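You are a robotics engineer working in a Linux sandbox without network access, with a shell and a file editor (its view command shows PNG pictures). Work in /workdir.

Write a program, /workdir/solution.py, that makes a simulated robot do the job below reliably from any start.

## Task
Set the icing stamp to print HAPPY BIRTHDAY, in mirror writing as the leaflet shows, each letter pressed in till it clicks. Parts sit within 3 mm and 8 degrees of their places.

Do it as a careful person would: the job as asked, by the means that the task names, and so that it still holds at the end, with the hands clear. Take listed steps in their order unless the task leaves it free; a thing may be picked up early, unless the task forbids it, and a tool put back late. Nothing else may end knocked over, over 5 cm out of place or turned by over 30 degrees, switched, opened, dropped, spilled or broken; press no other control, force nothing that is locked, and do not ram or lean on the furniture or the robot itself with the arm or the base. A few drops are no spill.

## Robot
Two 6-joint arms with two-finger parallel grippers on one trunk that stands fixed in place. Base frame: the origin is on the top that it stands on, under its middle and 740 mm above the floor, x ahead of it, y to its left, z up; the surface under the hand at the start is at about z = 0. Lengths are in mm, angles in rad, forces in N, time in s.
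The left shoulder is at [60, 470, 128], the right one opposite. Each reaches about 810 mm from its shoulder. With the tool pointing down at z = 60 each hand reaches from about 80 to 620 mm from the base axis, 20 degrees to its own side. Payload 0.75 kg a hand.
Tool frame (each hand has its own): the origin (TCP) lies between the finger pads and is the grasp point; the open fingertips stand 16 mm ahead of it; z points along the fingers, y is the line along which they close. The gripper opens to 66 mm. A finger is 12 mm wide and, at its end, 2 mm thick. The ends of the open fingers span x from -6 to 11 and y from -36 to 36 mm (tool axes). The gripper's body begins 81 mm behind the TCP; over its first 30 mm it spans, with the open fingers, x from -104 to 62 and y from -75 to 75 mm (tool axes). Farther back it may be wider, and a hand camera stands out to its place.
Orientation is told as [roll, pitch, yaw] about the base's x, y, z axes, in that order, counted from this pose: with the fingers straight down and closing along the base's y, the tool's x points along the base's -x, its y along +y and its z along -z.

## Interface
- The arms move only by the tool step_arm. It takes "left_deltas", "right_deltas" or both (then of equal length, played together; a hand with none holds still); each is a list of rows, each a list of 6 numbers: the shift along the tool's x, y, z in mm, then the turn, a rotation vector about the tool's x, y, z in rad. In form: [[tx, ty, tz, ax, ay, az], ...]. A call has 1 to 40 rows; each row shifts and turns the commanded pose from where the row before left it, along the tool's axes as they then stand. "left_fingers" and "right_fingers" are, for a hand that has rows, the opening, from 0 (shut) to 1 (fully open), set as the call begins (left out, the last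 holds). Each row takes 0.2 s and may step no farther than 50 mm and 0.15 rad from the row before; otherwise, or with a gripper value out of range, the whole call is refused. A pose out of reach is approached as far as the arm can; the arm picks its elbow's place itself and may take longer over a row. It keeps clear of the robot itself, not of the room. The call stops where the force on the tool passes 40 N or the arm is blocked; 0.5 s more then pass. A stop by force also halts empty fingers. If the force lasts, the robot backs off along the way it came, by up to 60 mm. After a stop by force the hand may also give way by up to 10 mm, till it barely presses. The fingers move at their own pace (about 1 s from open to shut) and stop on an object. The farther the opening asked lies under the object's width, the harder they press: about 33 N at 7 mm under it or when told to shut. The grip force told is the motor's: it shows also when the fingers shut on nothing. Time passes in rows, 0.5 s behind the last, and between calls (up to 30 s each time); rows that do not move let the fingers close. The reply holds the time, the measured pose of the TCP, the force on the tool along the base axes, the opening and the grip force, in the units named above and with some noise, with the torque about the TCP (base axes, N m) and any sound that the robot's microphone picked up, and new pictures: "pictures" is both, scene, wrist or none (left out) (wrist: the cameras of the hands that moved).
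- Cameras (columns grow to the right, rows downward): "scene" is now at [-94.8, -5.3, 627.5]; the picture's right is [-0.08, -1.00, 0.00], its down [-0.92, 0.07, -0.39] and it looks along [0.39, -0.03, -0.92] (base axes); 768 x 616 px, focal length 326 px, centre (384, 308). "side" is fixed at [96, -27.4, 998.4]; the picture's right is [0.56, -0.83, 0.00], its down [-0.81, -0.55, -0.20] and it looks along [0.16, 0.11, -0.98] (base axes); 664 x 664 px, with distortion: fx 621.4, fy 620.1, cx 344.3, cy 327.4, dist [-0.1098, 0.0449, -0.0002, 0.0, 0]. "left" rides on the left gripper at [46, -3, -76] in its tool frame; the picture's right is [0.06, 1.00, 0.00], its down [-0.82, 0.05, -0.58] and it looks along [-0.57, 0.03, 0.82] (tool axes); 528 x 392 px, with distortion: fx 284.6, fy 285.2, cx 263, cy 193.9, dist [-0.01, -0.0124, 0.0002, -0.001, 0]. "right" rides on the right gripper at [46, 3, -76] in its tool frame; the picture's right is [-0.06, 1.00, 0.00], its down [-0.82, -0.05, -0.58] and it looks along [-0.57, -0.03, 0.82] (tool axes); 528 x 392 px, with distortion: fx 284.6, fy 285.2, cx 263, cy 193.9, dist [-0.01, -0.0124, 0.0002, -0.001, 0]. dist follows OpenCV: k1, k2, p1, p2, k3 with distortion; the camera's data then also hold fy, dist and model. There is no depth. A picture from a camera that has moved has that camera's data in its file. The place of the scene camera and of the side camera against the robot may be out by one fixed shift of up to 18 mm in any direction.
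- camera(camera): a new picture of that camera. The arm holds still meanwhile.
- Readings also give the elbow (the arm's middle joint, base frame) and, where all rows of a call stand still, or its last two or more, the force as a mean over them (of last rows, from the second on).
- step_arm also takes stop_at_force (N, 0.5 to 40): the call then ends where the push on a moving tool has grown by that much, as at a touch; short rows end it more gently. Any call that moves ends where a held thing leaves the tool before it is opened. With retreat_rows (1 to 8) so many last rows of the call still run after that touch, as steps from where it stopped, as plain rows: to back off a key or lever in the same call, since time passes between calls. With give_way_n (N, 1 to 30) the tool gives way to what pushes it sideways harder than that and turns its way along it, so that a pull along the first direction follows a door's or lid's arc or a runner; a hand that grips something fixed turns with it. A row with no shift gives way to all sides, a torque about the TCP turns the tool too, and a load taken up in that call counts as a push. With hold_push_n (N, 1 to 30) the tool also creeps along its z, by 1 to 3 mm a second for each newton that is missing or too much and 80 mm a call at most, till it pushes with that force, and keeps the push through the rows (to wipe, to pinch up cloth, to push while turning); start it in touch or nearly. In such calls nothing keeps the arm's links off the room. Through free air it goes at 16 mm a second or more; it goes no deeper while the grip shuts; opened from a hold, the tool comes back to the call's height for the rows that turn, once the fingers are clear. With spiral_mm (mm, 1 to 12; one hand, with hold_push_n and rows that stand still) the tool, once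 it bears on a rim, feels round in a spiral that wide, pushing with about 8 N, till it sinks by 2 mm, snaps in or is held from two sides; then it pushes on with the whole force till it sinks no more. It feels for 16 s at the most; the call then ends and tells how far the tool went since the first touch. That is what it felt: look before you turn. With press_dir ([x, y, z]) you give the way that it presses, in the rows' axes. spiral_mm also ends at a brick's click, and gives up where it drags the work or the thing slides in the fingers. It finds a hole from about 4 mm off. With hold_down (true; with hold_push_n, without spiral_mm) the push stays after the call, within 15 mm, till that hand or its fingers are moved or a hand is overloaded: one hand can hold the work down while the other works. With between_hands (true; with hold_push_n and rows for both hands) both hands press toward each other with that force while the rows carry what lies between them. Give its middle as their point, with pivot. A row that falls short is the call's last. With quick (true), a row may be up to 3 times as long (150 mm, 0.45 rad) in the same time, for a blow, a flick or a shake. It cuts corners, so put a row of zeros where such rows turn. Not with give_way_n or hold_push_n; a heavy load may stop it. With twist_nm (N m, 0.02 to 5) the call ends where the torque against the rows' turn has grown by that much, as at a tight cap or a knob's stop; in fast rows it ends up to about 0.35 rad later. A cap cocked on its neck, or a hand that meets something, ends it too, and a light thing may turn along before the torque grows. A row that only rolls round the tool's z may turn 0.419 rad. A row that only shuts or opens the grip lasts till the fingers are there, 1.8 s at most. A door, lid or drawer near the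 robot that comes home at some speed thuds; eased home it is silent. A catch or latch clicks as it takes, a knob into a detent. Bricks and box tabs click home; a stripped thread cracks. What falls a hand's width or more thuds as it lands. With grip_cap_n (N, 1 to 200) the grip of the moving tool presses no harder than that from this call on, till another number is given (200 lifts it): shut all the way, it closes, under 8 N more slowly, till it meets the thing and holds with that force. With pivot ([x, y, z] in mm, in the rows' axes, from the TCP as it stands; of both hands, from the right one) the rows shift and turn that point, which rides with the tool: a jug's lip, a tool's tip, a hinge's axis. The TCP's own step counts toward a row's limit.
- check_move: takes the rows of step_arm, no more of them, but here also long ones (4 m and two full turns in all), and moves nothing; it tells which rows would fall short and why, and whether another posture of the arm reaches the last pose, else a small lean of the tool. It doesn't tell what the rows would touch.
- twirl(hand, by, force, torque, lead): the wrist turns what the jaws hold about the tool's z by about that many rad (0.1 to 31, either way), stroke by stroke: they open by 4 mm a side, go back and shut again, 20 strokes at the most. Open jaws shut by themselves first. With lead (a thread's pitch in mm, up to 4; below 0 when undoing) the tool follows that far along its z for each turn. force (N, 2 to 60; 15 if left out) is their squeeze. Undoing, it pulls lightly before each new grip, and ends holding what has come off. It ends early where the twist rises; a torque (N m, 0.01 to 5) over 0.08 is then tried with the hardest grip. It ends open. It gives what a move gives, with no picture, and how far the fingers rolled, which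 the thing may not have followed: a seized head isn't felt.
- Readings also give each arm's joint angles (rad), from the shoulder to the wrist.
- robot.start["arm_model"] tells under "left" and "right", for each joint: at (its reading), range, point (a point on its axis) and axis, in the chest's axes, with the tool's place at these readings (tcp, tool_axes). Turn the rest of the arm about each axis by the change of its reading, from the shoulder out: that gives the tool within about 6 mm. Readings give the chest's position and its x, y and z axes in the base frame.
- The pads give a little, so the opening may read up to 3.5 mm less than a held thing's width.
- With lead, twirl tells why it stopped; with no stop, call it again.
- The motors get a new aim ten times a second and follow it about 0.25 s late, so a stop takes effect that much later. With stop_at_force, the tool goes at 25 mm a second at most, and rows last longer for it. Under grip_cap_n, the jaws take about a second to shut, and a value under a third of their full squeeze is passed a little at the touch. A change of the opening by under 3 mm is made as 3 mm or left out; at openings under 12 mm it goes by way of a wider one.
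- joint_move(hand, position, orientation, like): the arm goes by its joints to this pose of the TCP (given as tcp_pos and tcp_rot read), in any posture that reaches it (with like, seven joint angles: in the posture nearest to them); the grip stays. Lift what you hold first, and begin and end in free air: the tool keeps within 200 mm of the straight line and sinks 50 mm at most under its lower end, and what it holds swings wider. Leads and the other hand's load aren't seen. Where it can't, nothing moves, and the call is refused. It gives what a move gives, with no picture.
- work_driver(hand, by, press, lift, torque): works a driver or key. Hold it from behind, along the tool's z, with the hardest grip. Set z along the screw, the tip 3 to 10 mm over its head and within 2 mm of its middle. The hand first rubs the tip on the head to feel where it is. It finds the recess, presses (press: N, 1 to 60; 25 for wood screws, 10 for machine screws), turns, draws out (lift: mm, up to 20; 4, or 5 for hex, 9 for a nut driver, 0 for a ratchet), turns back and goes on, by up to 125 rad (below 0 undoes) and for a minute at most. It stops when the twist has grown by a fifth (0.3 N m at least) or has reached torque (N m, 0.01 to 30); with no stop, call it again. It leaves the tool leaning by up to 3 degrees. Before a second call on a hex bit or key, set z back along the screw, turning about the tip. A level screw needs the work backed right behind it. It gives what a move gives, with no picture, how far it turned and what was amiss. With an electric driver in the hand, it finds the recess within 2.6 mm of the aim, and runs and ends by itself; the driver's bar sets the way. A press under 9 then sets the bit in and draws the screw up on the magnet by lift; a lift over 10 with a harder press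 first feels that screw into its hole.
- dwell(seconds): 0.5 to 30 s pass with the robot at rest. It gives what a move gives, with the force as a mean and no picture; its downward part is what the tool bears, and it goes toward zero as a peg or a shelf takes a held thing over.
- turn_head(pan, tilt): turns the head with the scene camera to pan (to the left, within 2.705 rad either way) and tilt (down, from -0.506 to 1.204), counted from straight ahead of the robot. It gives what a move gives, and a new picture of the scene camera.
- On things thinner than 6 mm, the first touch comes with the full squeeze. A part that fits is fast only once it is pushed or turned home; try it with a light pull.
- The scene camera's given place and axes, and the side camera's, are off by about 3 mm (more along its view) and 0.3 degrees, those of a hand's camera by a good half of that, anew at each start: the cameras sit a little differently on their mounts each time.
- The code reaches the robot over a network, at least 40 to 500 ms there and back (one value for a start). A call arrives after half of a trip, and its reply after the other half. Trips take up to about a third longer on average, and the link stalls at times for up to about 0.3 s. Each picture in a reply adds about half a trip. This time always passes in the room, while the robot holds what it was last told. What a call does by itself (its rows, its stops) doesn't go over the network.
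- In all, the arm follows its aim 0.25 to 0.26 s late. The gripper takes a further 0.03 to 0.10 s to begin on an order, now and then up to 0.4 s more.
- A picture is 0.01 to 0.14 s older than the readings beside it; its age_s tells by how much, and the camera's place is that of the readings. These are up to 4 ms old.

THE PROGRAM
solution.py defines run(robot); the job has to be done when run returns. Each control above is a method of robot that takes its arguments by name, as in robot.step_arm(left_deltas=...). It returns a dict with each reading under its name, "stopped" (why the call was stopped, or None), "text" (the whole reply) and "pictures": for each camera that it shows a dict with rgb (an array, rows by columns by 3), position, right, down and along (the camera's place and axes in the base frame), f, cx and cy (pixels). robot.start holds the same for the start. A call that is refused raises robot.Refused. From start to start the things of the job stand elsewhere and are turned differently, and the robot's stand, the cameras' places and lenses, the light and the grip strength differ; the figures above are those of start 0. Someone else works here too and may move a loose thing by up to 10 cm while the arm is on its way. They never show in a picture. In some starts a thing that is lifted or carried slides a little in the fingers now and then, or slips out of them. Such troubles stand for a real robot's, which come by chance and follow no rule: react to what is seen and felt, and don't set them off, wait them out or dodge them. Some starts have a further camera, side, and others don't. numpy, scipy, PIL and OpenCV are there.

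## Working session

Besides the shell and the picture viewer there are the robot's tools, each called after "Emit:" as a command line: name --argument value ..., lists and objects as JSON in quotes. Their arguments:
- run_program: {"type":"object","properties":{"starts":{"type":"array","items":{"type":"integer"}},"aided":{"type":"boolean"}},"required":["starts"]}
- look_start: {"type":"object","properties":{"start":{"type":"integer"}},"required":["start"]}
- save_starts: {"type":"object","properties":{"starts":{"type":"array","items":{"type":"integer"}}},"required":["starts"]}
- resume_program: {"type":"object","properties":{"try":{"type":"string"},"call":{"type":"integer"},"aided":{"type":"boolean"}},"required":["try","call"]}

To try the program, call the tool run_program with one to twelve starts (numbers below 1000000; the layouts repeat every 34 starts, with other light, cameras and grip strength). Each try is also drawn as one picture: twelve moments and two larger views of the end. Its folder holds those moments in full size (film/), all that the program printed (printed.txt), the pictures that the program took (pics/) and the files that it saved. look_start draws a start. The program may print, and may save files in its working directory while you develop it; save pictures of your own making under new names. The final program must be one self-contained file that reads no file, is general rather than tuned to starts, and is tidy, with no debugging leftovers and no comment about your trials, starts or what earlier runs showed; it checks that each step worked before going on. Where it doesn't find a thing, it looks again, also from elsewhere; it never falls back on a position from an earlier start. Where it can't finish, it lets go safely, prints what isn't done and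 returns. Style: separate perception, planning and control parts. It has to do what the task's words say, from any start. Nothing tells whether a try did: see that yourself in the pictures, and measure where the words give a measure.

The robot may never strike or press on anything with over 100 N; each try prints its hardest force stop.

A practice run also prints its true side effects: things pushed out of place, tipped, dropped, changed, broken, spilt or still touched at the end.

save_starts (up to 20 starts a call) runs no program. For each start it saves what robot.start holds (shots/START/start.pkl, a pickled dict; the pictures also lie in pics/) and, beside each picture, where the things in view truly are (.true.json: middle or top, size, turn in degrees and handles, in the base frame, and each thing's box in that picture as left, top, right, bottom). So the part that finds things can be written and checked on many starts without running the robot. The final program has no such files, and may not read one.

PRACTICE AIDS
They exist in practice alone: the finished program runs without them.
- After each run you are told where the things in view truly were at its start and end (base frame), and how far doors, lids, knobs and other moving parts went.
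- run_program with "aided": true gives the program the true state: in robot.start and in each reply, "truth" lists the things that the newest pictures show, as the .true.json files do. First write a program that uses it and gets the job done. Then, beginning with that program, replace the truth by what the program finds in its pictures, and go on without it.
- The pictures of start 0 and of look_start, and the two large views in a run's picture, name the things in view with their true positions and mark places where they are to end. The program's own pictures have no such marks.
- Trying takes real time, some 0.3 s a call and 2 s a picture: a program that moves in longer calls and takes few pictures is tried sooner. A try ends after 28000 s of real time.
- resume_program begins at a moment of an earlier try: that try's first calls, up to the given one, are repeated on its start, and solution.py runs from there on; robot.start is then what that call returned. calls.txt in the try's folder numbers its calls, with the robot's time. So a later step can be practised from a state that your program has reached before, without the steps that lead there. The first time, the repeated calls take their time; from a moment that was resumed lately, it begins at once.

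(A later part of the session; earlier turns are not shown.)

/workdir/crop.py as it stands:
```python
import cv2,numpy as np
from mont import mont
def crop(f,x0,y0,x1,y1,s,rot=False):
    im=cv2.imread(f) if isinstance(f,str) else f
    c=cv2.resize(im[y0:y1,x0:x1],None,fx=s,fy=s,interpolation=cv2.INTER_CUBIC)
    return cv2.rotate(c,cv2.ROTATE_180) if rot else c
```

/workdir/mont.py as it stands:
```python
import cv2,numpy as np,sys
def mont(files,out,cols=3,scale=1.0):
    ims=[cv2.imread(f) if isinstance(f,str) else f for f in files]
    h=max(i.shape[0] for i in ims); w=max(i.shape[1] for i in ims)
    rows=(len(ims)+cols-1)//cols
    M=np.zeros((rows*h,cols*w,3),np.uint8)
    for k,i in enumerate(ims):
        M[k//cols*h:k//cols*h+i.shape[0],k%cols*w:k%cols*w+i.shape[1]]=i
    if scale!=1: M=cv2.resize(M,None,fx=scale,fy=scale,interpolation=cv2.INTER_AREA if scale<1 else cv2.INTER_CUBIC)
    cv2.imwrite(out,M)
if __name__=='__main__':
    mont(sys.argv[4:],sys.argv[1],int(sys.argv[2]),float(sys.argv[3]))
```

View /workdir/v/a.png

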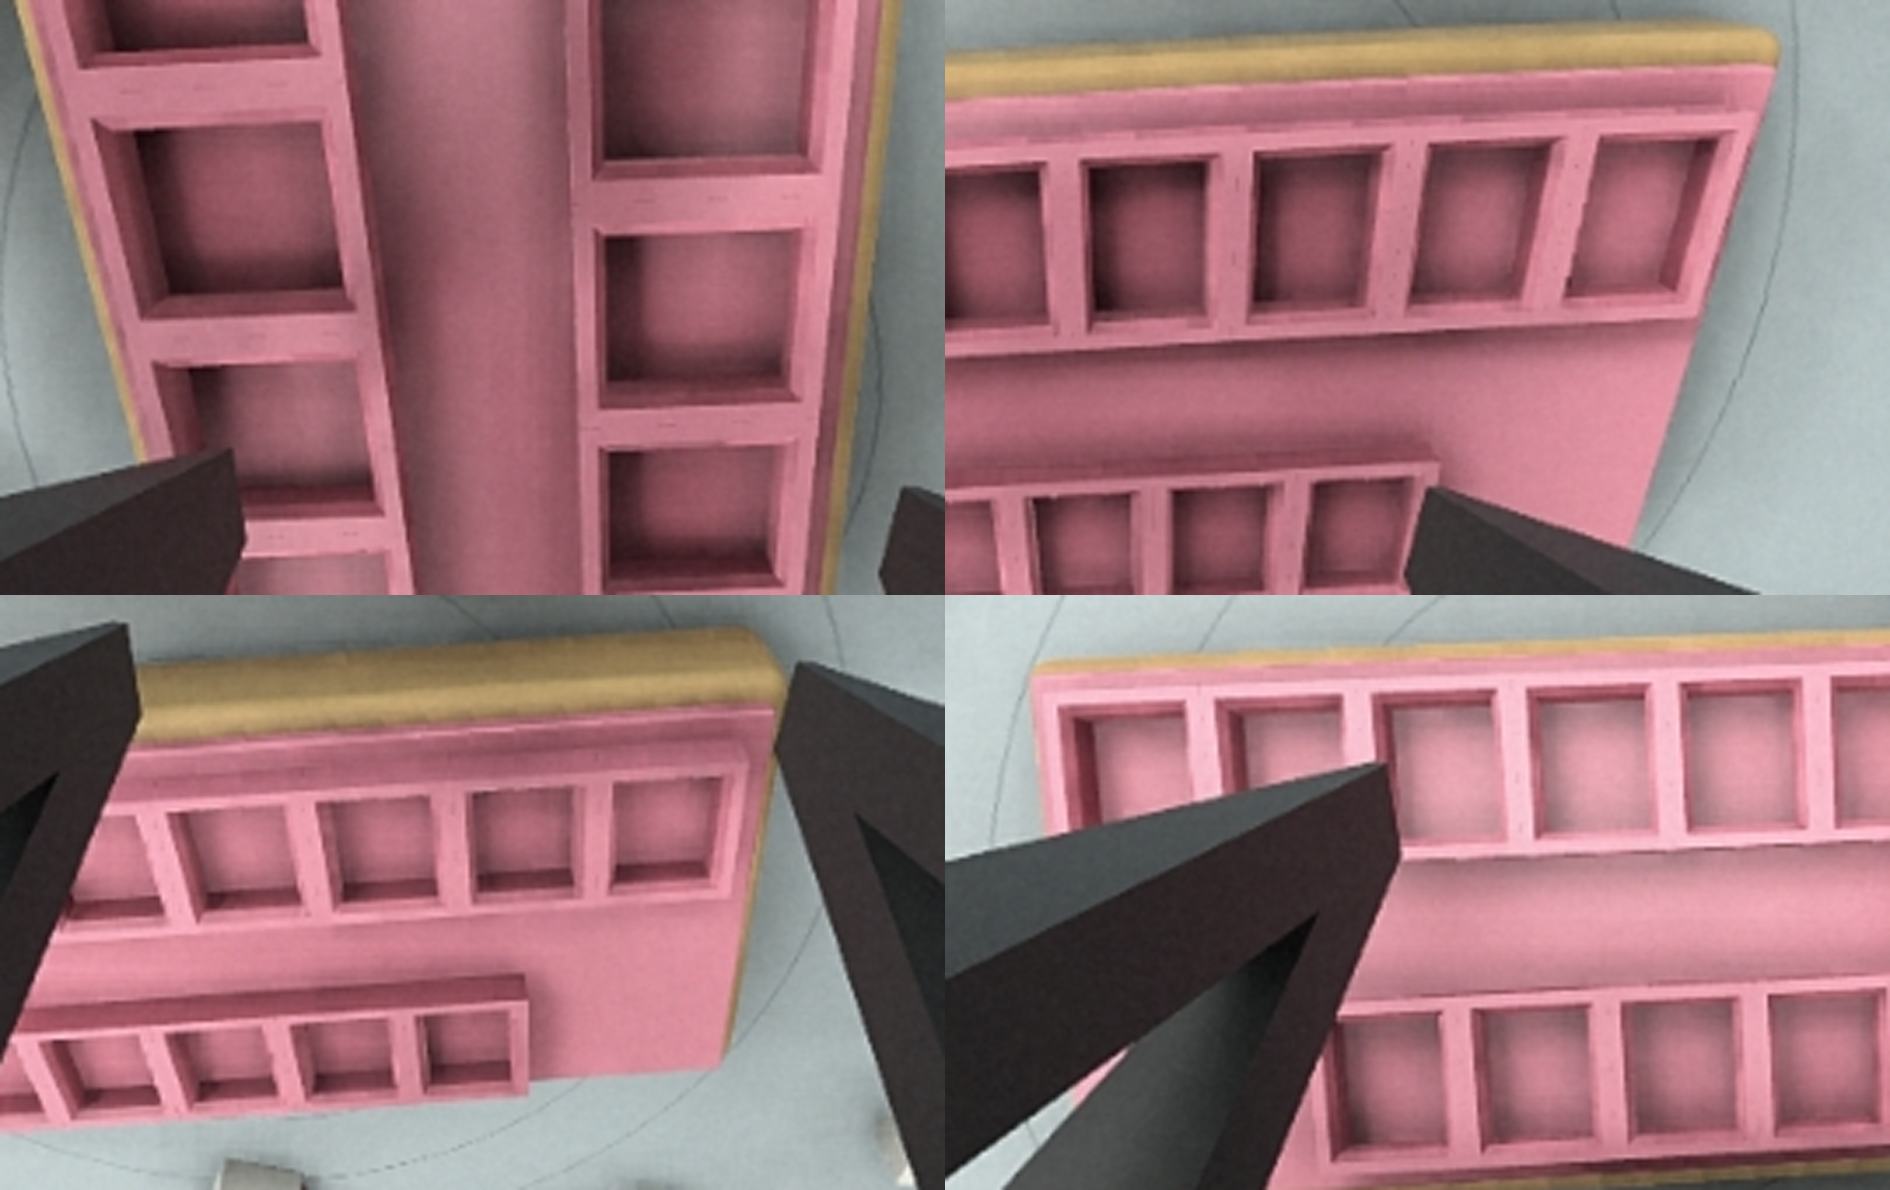

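```bash
cd /workdir; cat > dev.py <<'E'
import cv2,json,numpy as np,pickle,glob
from scipy.spatial.transform import Rotation as Rot
from scipy.optimize import least_squares
from scipy import ndimage as ndi
from mont import mont
from crop import crop
def load(f):
    f=f[:-4] if f.endswith('.png') else f
    d=json.load(open(f+'.json')); d['rgb']=cv2.imread(f+'.png')[...,::-1].copy()
    for k in('position','right','down','along'): d[k]=np.array(d[k],float)
    return d
def KD(d):
    return np.array([[d['f'],0,d['cx']],[0,d.get('fy',d['f']),d['cy']],[0,0,1]]),np.array(d.get('dist',[0]*5),float)
def campose(d):
    R=np.c_[d['right'],d['down'],d['along']];U,_,V=np.linalg.svd(R);return U@V,d['position']
def proj(d,R,t,P):
    K,D=KD(d);Pc=(np.asarray(P,float).reshape(-1,3)-t)@R
    return cv2.projectPoints(Pc,np.zeros(3),np.zeros(3),K,D)[0][:,0]
E
cat > t1.py <<'E'
from dev import *
P='runs/004_start0/pics/'
d=load(P+'037_left');R,t=campose(d)
def W(u,v,w): return np.c_[315+np.asarray(v),150-np.asarray(u),w+0*np.asarray(u)]
K,D=KD(d)
px=np.array([[40+(1060-945)/3.5,80+(705-595)/3.5],[170+(1035-560)/2,(600-400)/2],[170+(1035-560)/2,(680-400)/2],[40+(1325-945)/3.5,80+(1165-595)/3.5],[40+(1322-945)/3.5,80+(1015-595)/3.5],[40+(1375-945)/3.5,80+(695-595)/3.5],[40+(1497-945)/3.5,80+(690-595)/3.5],[40+(1530-945)/3.5,80+(688-595)/3.5],[40+(1535-945)/3.5,80+(838-595)/3.5]])
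n=cv2.undistortPoints(px[:,None],K,D)[:,0]
r=np.c_[n,np.ones(len(n))]@R.T
X=t+r*((33-t[2])/r[:,2])[:,None]
print(X.round(1),t)
E
python3 t1.py
```

```text
[[286.2  52.   33. ]
 [270.1 231.3  33. ]
 [291.8 233.   33. ]
 [354.7  92.7  33. ]
 [331.2  91.8  33. ]
 [282.3  98.9  33. ]
 [280.6 117.1  33. ]
 [280.  122.1  33. ]
 [302.6 123.6  33. ]] [313.9 146.6 188.6]
```

```bash
cd /workdir; cat > t2.py <<'E'
from dev import *
P='runs/004_start0/pics/'
def model(x):
    p,a,b,r=x
    segs=[]
    for n,v in((5,r),(8,-r)):
        for i in range(n):
            u=(i-(n-1)/2)*p
            c=np.array([[u-a/2,v-b/2],[u+a/2,v-b/2],[u+a/2,v+b/2],[u-a/2,v+b/2]])
            for k in range(4):
                A,B=c[k],c[(k+1)%4];dd=(B-A)/np.linalg.norm(B-A);nn=np.array([dd[1],-dd[0]])
                for s in np.linspace(.15,.85,6): segs.append([*(A+(B-A)*s),*nn])
    s=np.array(segs)
    return np.c_[315+s[:,1],150-s[:,0],np.full(len(s),33.)],np.c_[s[:,3],-s[:,2],np.zeros(len(s))]
names=['037','006','039','044']
ds=[load(P+n+'_left') for n in names]
def cam(d,y):
    R,t=campose(d);piv=t+R[:,2]*100
    Q=Rot.from_rotvec(y[:3]).as_matrix()
    return Q@R,piv+Q@(t-piv)+y[3:]
def pink(d):
    f=d['rgb'].astype(np.float32);return (f[...,0]-f[...,1]>25)&(f[...,2]>f[...,1]-5)
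def measure(d,R,t,X,N,rad):
    g=cv2.GaussianBlur(d['rgb'][...,1].astype(np.float32),(0,0),0.7)
    m=cv2.erode(pink(d).astype(np.uint8),np.ones((3,3)))
    p=proj(d,R,t,X);T=np.cross(N,[0,0,1]);tt=proj(d,R,t,X+T*.5)-p;tt/=np.linalg.norm(tt,axis=1)[:,None]
    n=np.c_[tt[:,1],-tt[:,0]];sg=np.sign(((proj(d,R,t,X+N*.5)-p)*n).sum(1));n*=sg[:,None]
    s=np.arange(-rad,rad+.01,.25)
    Q=p[:,None]+s[None,:,None]*n[:,None]
    prof=ndi.map_coordinates(g,[Q[...,1],Q[...,0]],order=1,mode='nearest')
    ok=ndi.map_coordinates(m,[Q[...,1],Q[...,0]],order=0).min(1)>0
    gr=np.gradient(prof,axis=1)*4
    k=gr.argmax(1);ok&=(gr.max(1)>4)&(k>0)&(k<len(s)-1)
    return p+s[k][:,None]*n,n,ok
x=np.array([23,18,22.5,24.]);Y=np.zeros((len(ds),6))
X,N=model(x)
for i,d in enumerate(ds):
    g=cv2.GaussianBlur(d['rgb'][...,1].astype(np.float32),(0,0),1.2);m=pink(d)
    best=None
    for yaw in np.radians(np.arange(-4,4.1,1)):
      for dz in (-8,-4,0,4):
        for dx in np.arange(-10,10.1,1.5):
            for dy in np.arange(-10,10.1,1.5):
                y=np.array([0,0,yaw,dx,dy,dz]);R,t=cam(d,y)
                a=proj(d,R,t,(X+N*1.2)[::3]).round().astype(int);b=proj(d,R,t,(X-N*1.2)[::3]).round().astype(int)
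                ok=(a.min(1)>=0)&(b.min(1)>=0)&(a[:,0]<528)&(b[:,0]<528)&(a[:,1]<392)&(b[:,1]<392)
                a,b=a[ok],b[ok];sc=(np.clip(g[a[:,1],a[:,0]]-g[b[:,1],b[:,0]],-20,20)*m[a[:,1],a[:,0]]*m[b[:,1],b[:,0]]).sum()
                if best is None or sc>best[0]: best=(sc,y)
    Y[i]=best[1];print(best)
for it,rad in enumerate([5,5,4,4,3,3,2,2,2,2]):
    X,N=model(x)
    M=[measure(d,*cam(d,y),X,N,rad) for d,y in zip(ds,Y)]
    def res(z):
        X,N=model(np.r_[23,z[:3]] if it>3 else x);o=[]
        for d,y,(q,n,ok) in zip(ds,z[3:].reshape(-1,6),M):
            o.append(((proj(d,*cam(d,y),X[ok])-q[ok])*n[ok]).sum(1))
        return np.concatenate(o)
    s=least_squares(res,np.r_[x[1:],Y.ravel()],loss='cauchy',f_scale=.6,x_scale=np.r_[1,1,1,[.01,.01,.01,1,1,1]*len(ds)])
    x[1:]=s.x[:3];Y=s.x[3:].reshape(-1,6);print(x.round(2),np.median(abs(s.fun)),len(s.fun))
ims=[]
for d,y in zip(ds,Y):
    R,t=cam(d,y);print(np.degrees(y[:3]).round(2),y[3:].round(1),(t-d['position']).round(1))
    im=cv2.resize(d['rgb'][...,::-1],None,fx=2,fy=2)
    for p in proj(d,R,t,model(x)[0]): cv2.circle(im,tuple((p*2+.5).round().astype(int)),1,(0,255,0),-1)
    for z in (0,): 
      for p in proj(d,R,t,[[238,197,16],[227,133,16],[422,138,16],[447,240,16],[277,312,16],[227,0,21],[354,-54,21],[410,314,16]]): cv2.circle(im,tuple((p*2+.5).round().astype(int)),3,(0,0,255),-1)
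    ims.append(im)
mont(ims,'v/a.png',2,0.9)
pickle.dump((names,[cam(d,y) for d,y in zip(ds,Y)]),open('cams0.pkl','wb'))
E
time python3 t2.py
```

```text
(np.float32(1605.2349), array([ 0.        ,  0.        , -0.06981317,  2.        ,  5.        ,
        0.        ]))
(np.float32(1070.5723), array([ 0.        ,  0.        , -0.06981317,  6.5       ,  5.        ,
        0.        ]))
(np.float32(1092.5657), array([ 0.        ,  0.        , -0.06981317,  3.5       ,  5.        ,
        0.        ]))
(np.float32(915.76385), array([ 0.        ,  0.        , -0.06981317,  3.5       ,  2.        ,
        4.        ]))
[ 2.30000000e+01 -5.17609594e+10  4.02090722e+10  1.11829080e+10] 0.502934156708194 887Traceback (most recent call last):
  File "/workdir/t2.py", line 58, in <module>
    s=least_squares(res,np.r_[x[1:],Y.ravel()],loss='cauchy',f_scale=.6,x_scale=np.r_[1,1,1,[.01,.01,.01,1,1,1]*len(ds)])
    return func(*args, **kwargs)
    vector_fun = VectorFunction(
        fun_wrapped,
    ...<6 lines>...
        workers=workers
    )
    self._update_fun()
    ~~~~~~~~~~~~~~~~^^
    self.f = self.fun_wrapped(xp_copy(self.x))
             ~~~~~~~~~~~~~~~~^^^^^^^^^^^^^^^^^
    return np.atleast_1d(self.fun(x))
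                         ~~~~~~~~^^^
    return self.f(x, *self.args, **self.kwargs)
           ~~~~~~^^^^^^^^^^^^^^^^^^^^^^^^^^^^^^
  File "/workdir/t2.py", line 56, in res
    o.append(((proj(d,*cam(d,y),X[ok])-q[ok])*n[ok]).sum(1))
               ~~~~^^^^^^^^^^^^^^^^^^^
  File "/workdir/dev.py", line 18, in proj
    return cv2.projectPoints(Pc,np.zeros(3),np.zeros(3),K,D)[0][:,0]
           ~~~~~~~~~~~~~~~~~~~~~~~~~~~~~~~~~~~~~~~~~~~~~~~~~~~~^^^^^
TypeError: 'NoneType' object is not subscriptable

real	0m7.460s
user	0m9.992s
sys	0m0.048s
```

View /workdir/v/a.png

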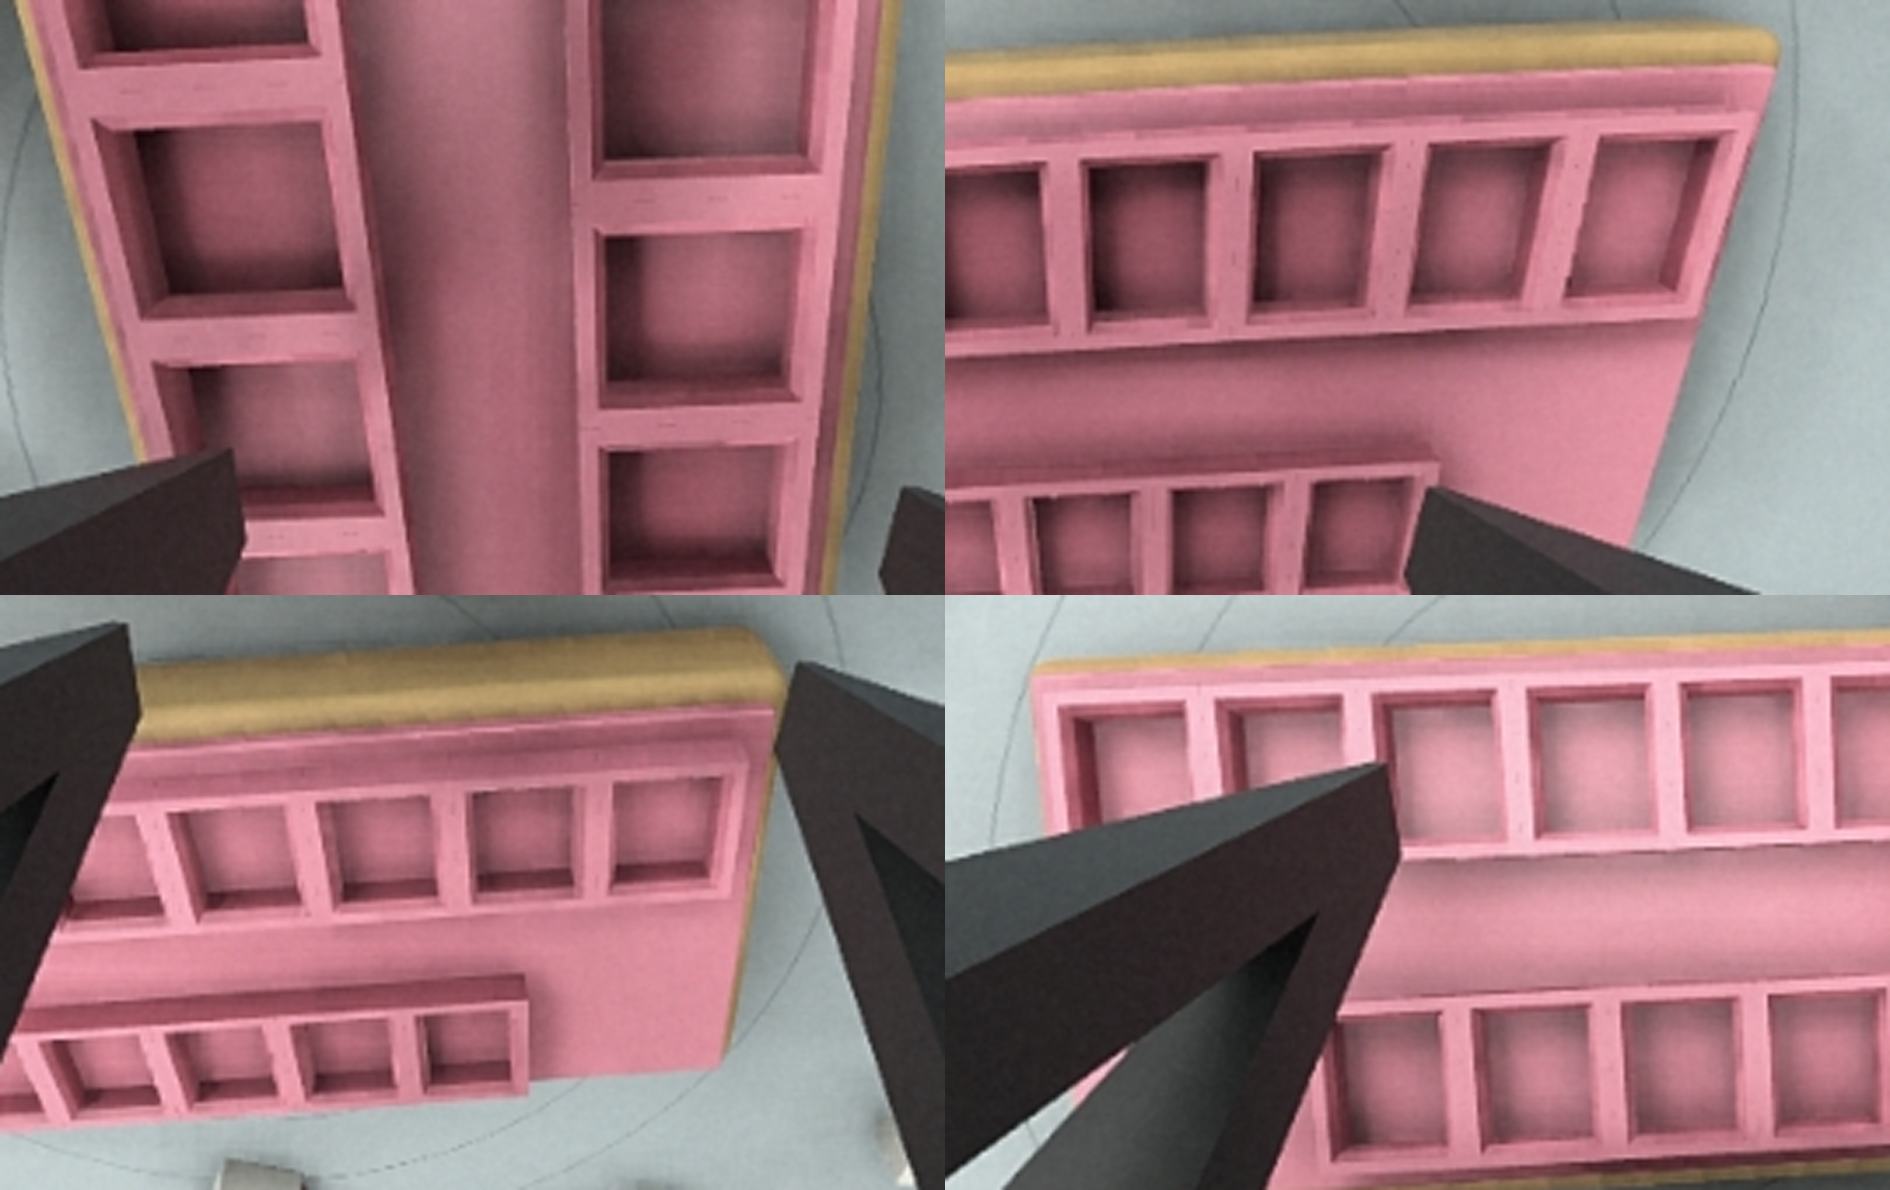

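```bash
cd /workdir; sed -i 's/return np.concatenate(o)/return np.concatenate(o+[(z[:3]-x[1:])*.1])/; s/np.arange(-4,4.1,1)/np.arange(-7,0,1)/' t2.py; time python3 t2.py
```

```text
(np.float32(1807.1826), array([ 0.        ,  0.        , -0.10471976,  2.        ,  3.5       ,
        0.        ]))
(np.float32(1800.8553), array([ 0.        ,  0.        , -0.10471976,  5.        ,  5.        ,
        0.        ]))
(np.float32(1631.8331), array([ 0.        ,  0.        , -0.10471976,  3.5       ,  5.        ,
        0.        ]))
(np.float32(1282.4355), array([ 0.        ,  0.        , -0.12217305,  6.5       ,  5.        ,
        0.        ]))
[23.  18.  22.5 24. ] 0.46081707577334635 966
[23.  18.  22.5 24. ] 0.4432104046208255 955
[23.  18.  22.5 24. ] 0.4852864554763754 958
[23.  18.  22.5 24. ] 0.4884112976662822 958
[23.   18.09 21.64 24.  ] 0.3596486301205673 952
[23.   18.08 21.53 24.05] 0.3722592391815486 1008
[23.   18.1  21.47 24.05] 0.317223554418824 982
[23.   18.12 21.48 24.04] 0.28529504921627835 985
[23.   18.12 21.47 24.05] 0.27333764984316367 984
[23.   18.13 21.48 24.04] 0.2659197193929944 985
[ 0.51 -2.39 -5.21] [ 0.3  3.7 -0.2] [-4.3  3.7 -0.6]
[ 2.59 -1.8  -5.7 ] [3.  2.1 2.4] [0.3 4.4 0.5]
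[ 1.98 -1.65 -5.91] [3.2 3.4 0.8] [6.4 0.7 2.6]
[ 2.7  -2.4  -5.65] [2.9 1.8 1.2] [-0.7  3.9 -1.5]
real	0m9.101s
user	0m14.165s
sys	0m0.067s
```

View /workdir/v/a.png

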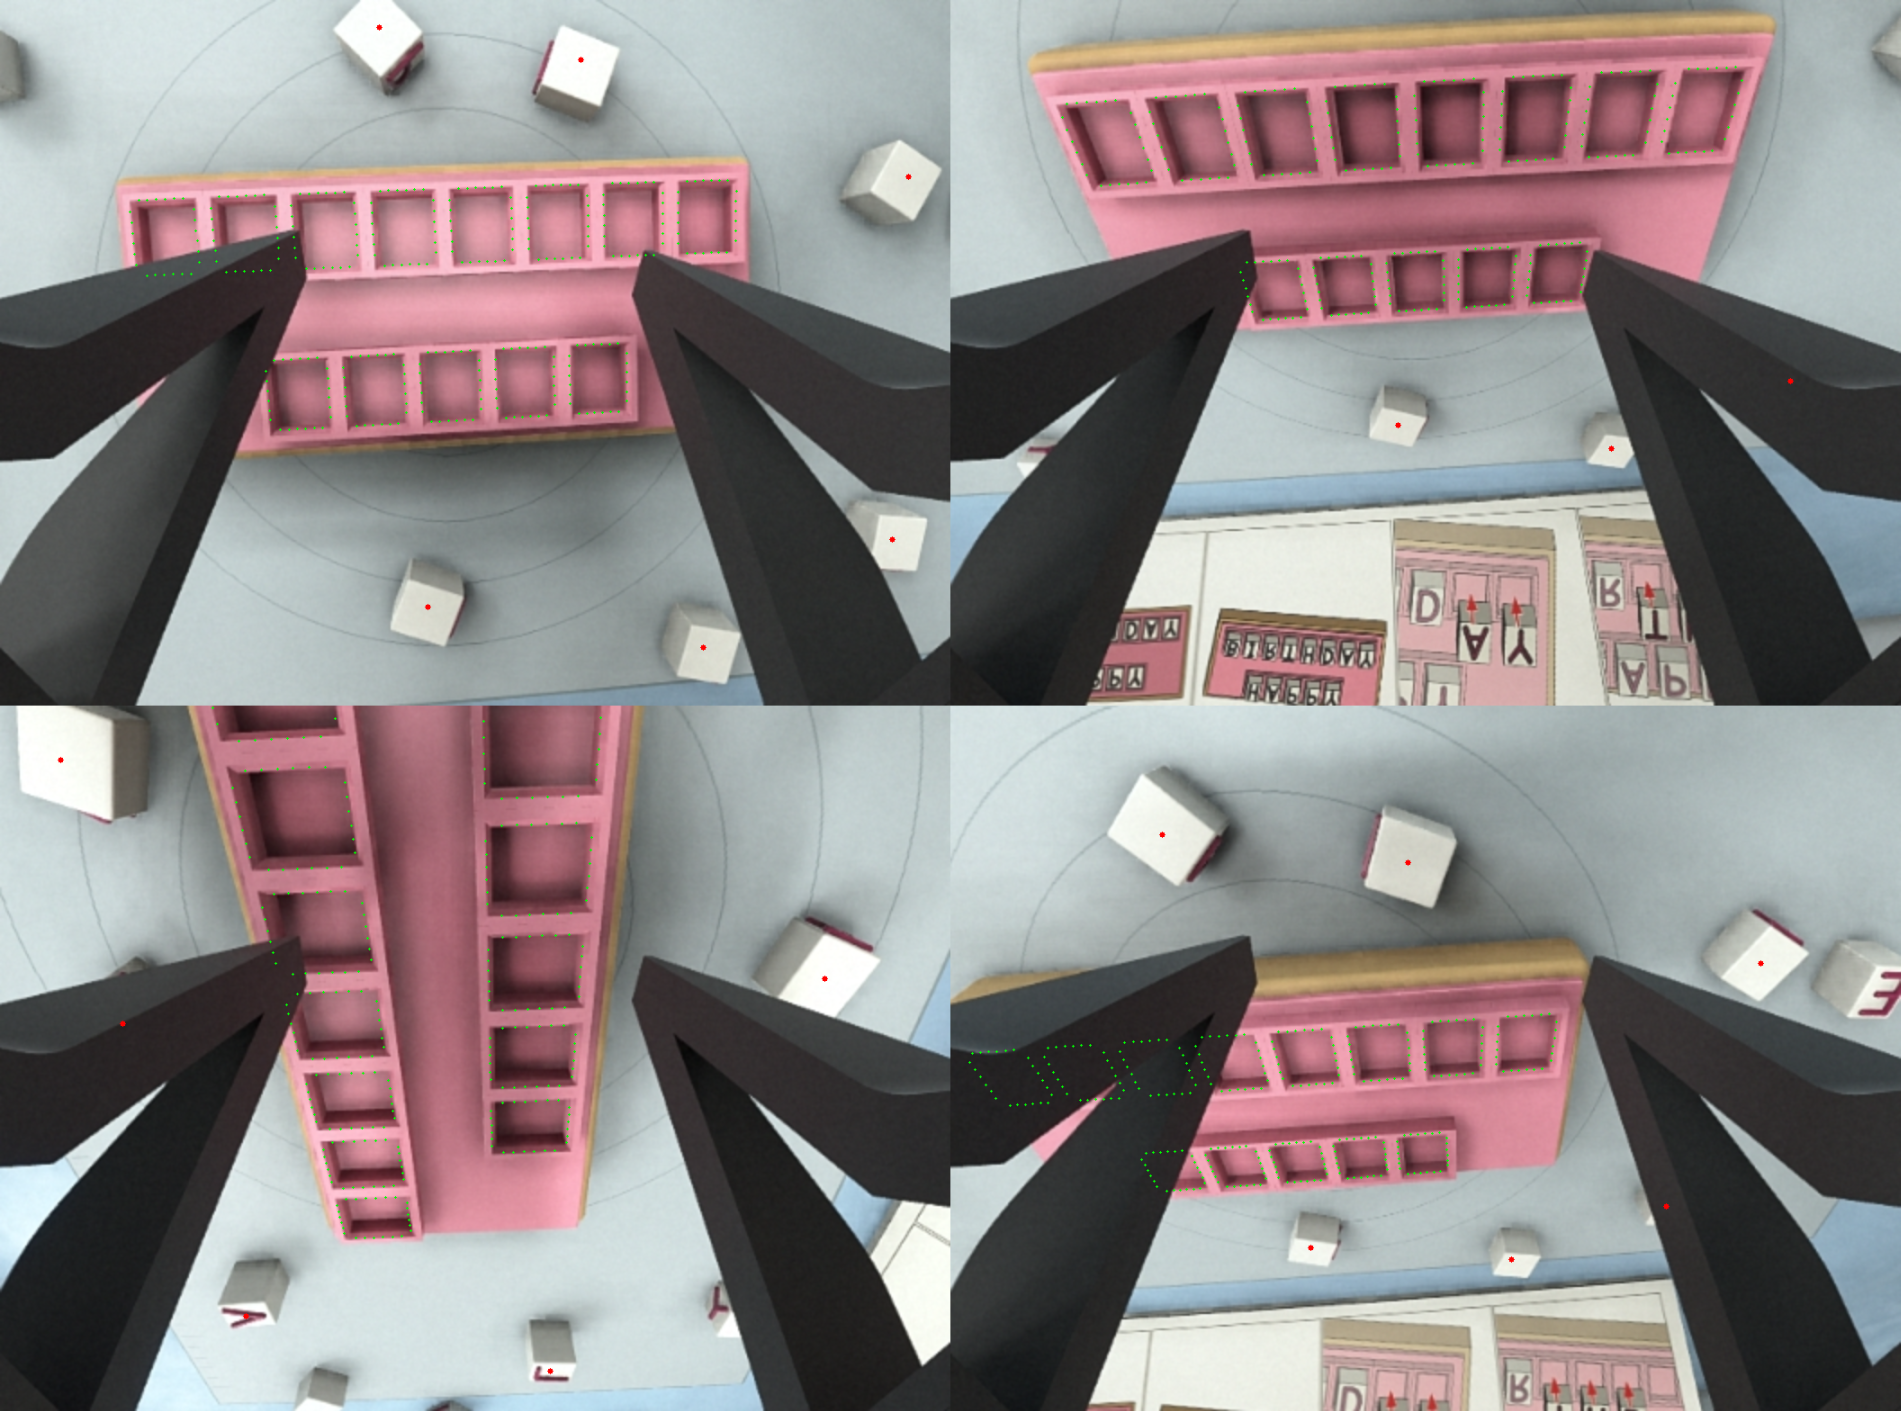

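```bash
cd /workdir; cat > kin0.py <<'E'
import numpy as np, pickle, time
from scipy.spatial.transform import Rotation as Rot
D=np.diag([-1.,1,-1])
def rx(a): c,s=np.cos(a),np.sin(a); return np.array([[1,0,0],[0,c,-s],[0,s,c]])
def ry(a): c,s=np.cos(a),np.sin(a); return np.array([[c,0,s],[0,1,0],[-s,0,c]])
def rz(a): c,s=np.cos(a),np.sin(a); return np.array([[c,-s,0],[s,c,0],[0,0,1]])
T0=np.array([[0,0,1],[0,1,0],[-1,0,0.]])
def R_of(rpy): return Rot.from_euler('xyz',rpy).as_matrix()@D
def pose(r,h): return np.array(r[h+'_tcp_pos'],float),R_of(r[h+'_tcp_rot'])
def joints(r,h): return np.array(r[h+'_joint angles'])[[0,1,3,4,5,6]]
def ori(yaw,tilt=0): return rz(yaw)@ry(-tilt)@D
LO=np.array([-3.05,-1.81,.035,-3.05,-1.83,-3.05]);HI=np.array([3.05,1.22,3.1,3.05,2.199,3.05])
class Kin:
    def __init__(s,h):
        s.s=-1 if h=='left' else 1; s.sh=np.array([60,-470.*s.s,128]); s.a=np.hypot(59.55,300); s.off=np.arctan2(59.55,300); s.b=300.; s.c=199.8
    def chain(s,q):
        Z=rz(s.s*q[0]); e=s.sh+Z@ry(q[1]+s.off)@[0,0,s.a]; F=Z@ry(q[1]+q[2]-np.pi/2); w=e+F[:,0]*s.b
        R=F@rx(s.s*q[3])@ry(q[4])@rx(s.s*q[5])@T0
        return e,w,w+R[:,2]*s.c,R
    def fk(s,q): return s.chain(q)[2:]
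    def ik(s,p,R):
        w=p-R[:,2]*s.c-s.sh; az=np.arctan2(w[1],w[0]); r=np.hypot(w[0],w[1]); L=np.linalg.norm(w)
        if L>s.a+s.b-4 or L<100: return None
        A=np.arccos((s.a**2+L*L-s.b**2)/(2*s.a*L)); B=np.arccos((s.a**2+s.b**2-L*L)/(2*s.a*s.b))
        q1=np.arctan2(r,w[2])-A-s.off; q2=np.pi-B+s.off
        M=(rz(az)@ry(q1+q2-np.pi/2)).T@R@T0.T
        return np.array([s.s*az,q1,q2,s.s*np.arctan2(M[1,0],-M[2,0]),np.arccos(np.clip(M[0,0],-1,1)),s.s*np.arctan2(M[0,1],M[0,2])])
class Arm(Kin):
    def __init__(s,robot,h):
        Kin.__init__(s,h);s.robot=robot;s.h=h;s.p,s.R=pose(robot.start,h);s.log=[];s.r=robot.start
    def rows(s,poses):
        rows=[];p,R=s.p,s.R
        for p2,R2 in poses:
            rows.append([float(x) for x in (*(R.T@(p2-p)),*Rot.from_matrix(R.T@R2).as_rotvec())]);p,R=p2,R2
        return rows
    def play(s,poses,pic=None,rest=1,tag='',**kw):
        poses=list(poses)+[poses[-1]]*rest
        while poses:
            part,poses=poses[:40],poses[40:]
            k=dict(kw)
            if pic and not poses: k['pictures']=pic
            r=s.robot.step_arm(**{s.h+'_deltas':s.rows(part)},**k)
            s.p,s.R=part[-1]
            if r['stopped']: print('STOP',r['stopped'])
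        s.r=r;s.log.append((s.p,s.R,r,tag));return r
    def jpath(s,q0,q1):
        for n in range(1,200):
            P=[s.fk(q0+(q1-q0)*i/n) for i in range(n+1)]
            if all(np.linalg.norm(a[0]-b[0])<42 and Rot.from_matrix(a[1].T@b[1]).magnitude()<.145 for a,b in zip(P,P[1:])): return P[1:]
    def goq(s,q,**kw): return s.play(s.jpath(s.ik(s.p,s.R),q),**kw)
    def go(s,p,R,**kw):
        p=np.array(p,float);rv=Rot.from_matrix(s.R.T@R).as_rotvec()
        n=int(max(1,np.ceil(np.linalg.norm(p-s.p)/35),np.ceil(np.linalg.norm(rv)/0.13)))
        return s.play([(s.p+(p-s.p)*i/n,s.R@Rot.from_rotvec(rv*i/n).as_matrix()) for i in range(1,n+1)],**kw)
G=np.array([[0,36,16],[0,-36,16],[0,75,-81],[0,-75,-81],[-104,25,-81],[-104,-25,-81],[62,25,-81],[62,-25,-81],[0,0,-230],[50,0,-200],[-50,0,-200],[0,50,-200],[0,-50,-200],[-104,0,-130]])
def free(p,R,front,zmin=62):
    P=p+G@R.T
    return (P[:,2]>zmin).all() and (P[:,0]<front-25+.45*P[:,2]).all() and (np.hypot(P[:,0],P[:,1])>70).all() and (np.hypot(P[:,0]-60,abs(P[:,1])-470)>150).all() and (P[:,1]<600).all()
E
cat > c1.py <<'E'
def run(robot):
    t0=time.time()
    rng=np.random.default_rng(1)
    L=Arm(robot,'left');Rr=Arm(robot,'right')
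    T=robot.start['truth']
    if isinstance(T,dict): T=T['things']
    st=[t for t in T if t['name']=='icing stamp'][0];c=np.array(st['centre'],float)
    print(L.ik(L.p,L.R)-joints(robot.start,'left'),Rr.ik(Rr.p,Rr.R)-joints(robot.start,'right'))
    Rr.go(Rr.p+[0,0,110],Rr.R)
    Rr.goq(Rr.ik(np.array([300,-400,330.]),ori(.3)))
    L.goq(L.ik(np.array([260,480,330.]),ori(0)),pic='scene',tag='scene')
    for A,N in((L,26),(Rr,8)):
        if A is Rr: L.goq(L.ik(np.array([260,480,330.]),ori(0)))
        n=0;tries=0
        while n<N and tries<20000:
            tries+=1
            R=ori(rng.uniform(-np.pi,np.pi),rng.uniform(-.7,.75))@rx(rng.normal()*.1)
            d=rng.uniform(130,230) if A is L else rng.uniform(170,330)
            p=c+[*rng.normal(size=2)*25,16]-R@(np.array([46,0,-76])+d*np.array([-.35,0,.937]))
            q=A.ik(p,R)
            if q is None or (q<LO+.1).any() or (q>HI-.1).any() or q[4]<.3 or abs(q[3])>1.4: continue
            if not all(free(*x,443) for x in A.jpath(A.ik(A.p,A.R),q)): continue
            A.goq(q,pic='wrist',tag='stamp');n+=1
            print(A.h,np.round((joints(A.r,A.h)-q)*1000),A.r[A.h+'_contact_force'])
            if n in(3,9):
                for sg in(1,-1):
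                    A.play(A.jpath(q,q+sg*.05*np.array([1,-1,1,1,-1,1]))+[A.fk(q+sg*.05*np.array([1,-1,1,1,-1,1]))]*2+A.jpath(q+sg*.05*np.array([1,-1,1,1,-1,1]),q),pic='wrist',tag='stamp')
                    print(A.h,'back',sg,np.round((joints(A.r,A.h)-q)*1000))
    for A in (L,Rr):
        for e in A.log: e[2].pop('truth',None)
    pickle.dump((L.log,Rr.log,T),open('log.pkl','wb'))
    print('wall',time.time()-t0)
E
cat kin0.py c1.py > solution.py
```

```text
(no output)
```

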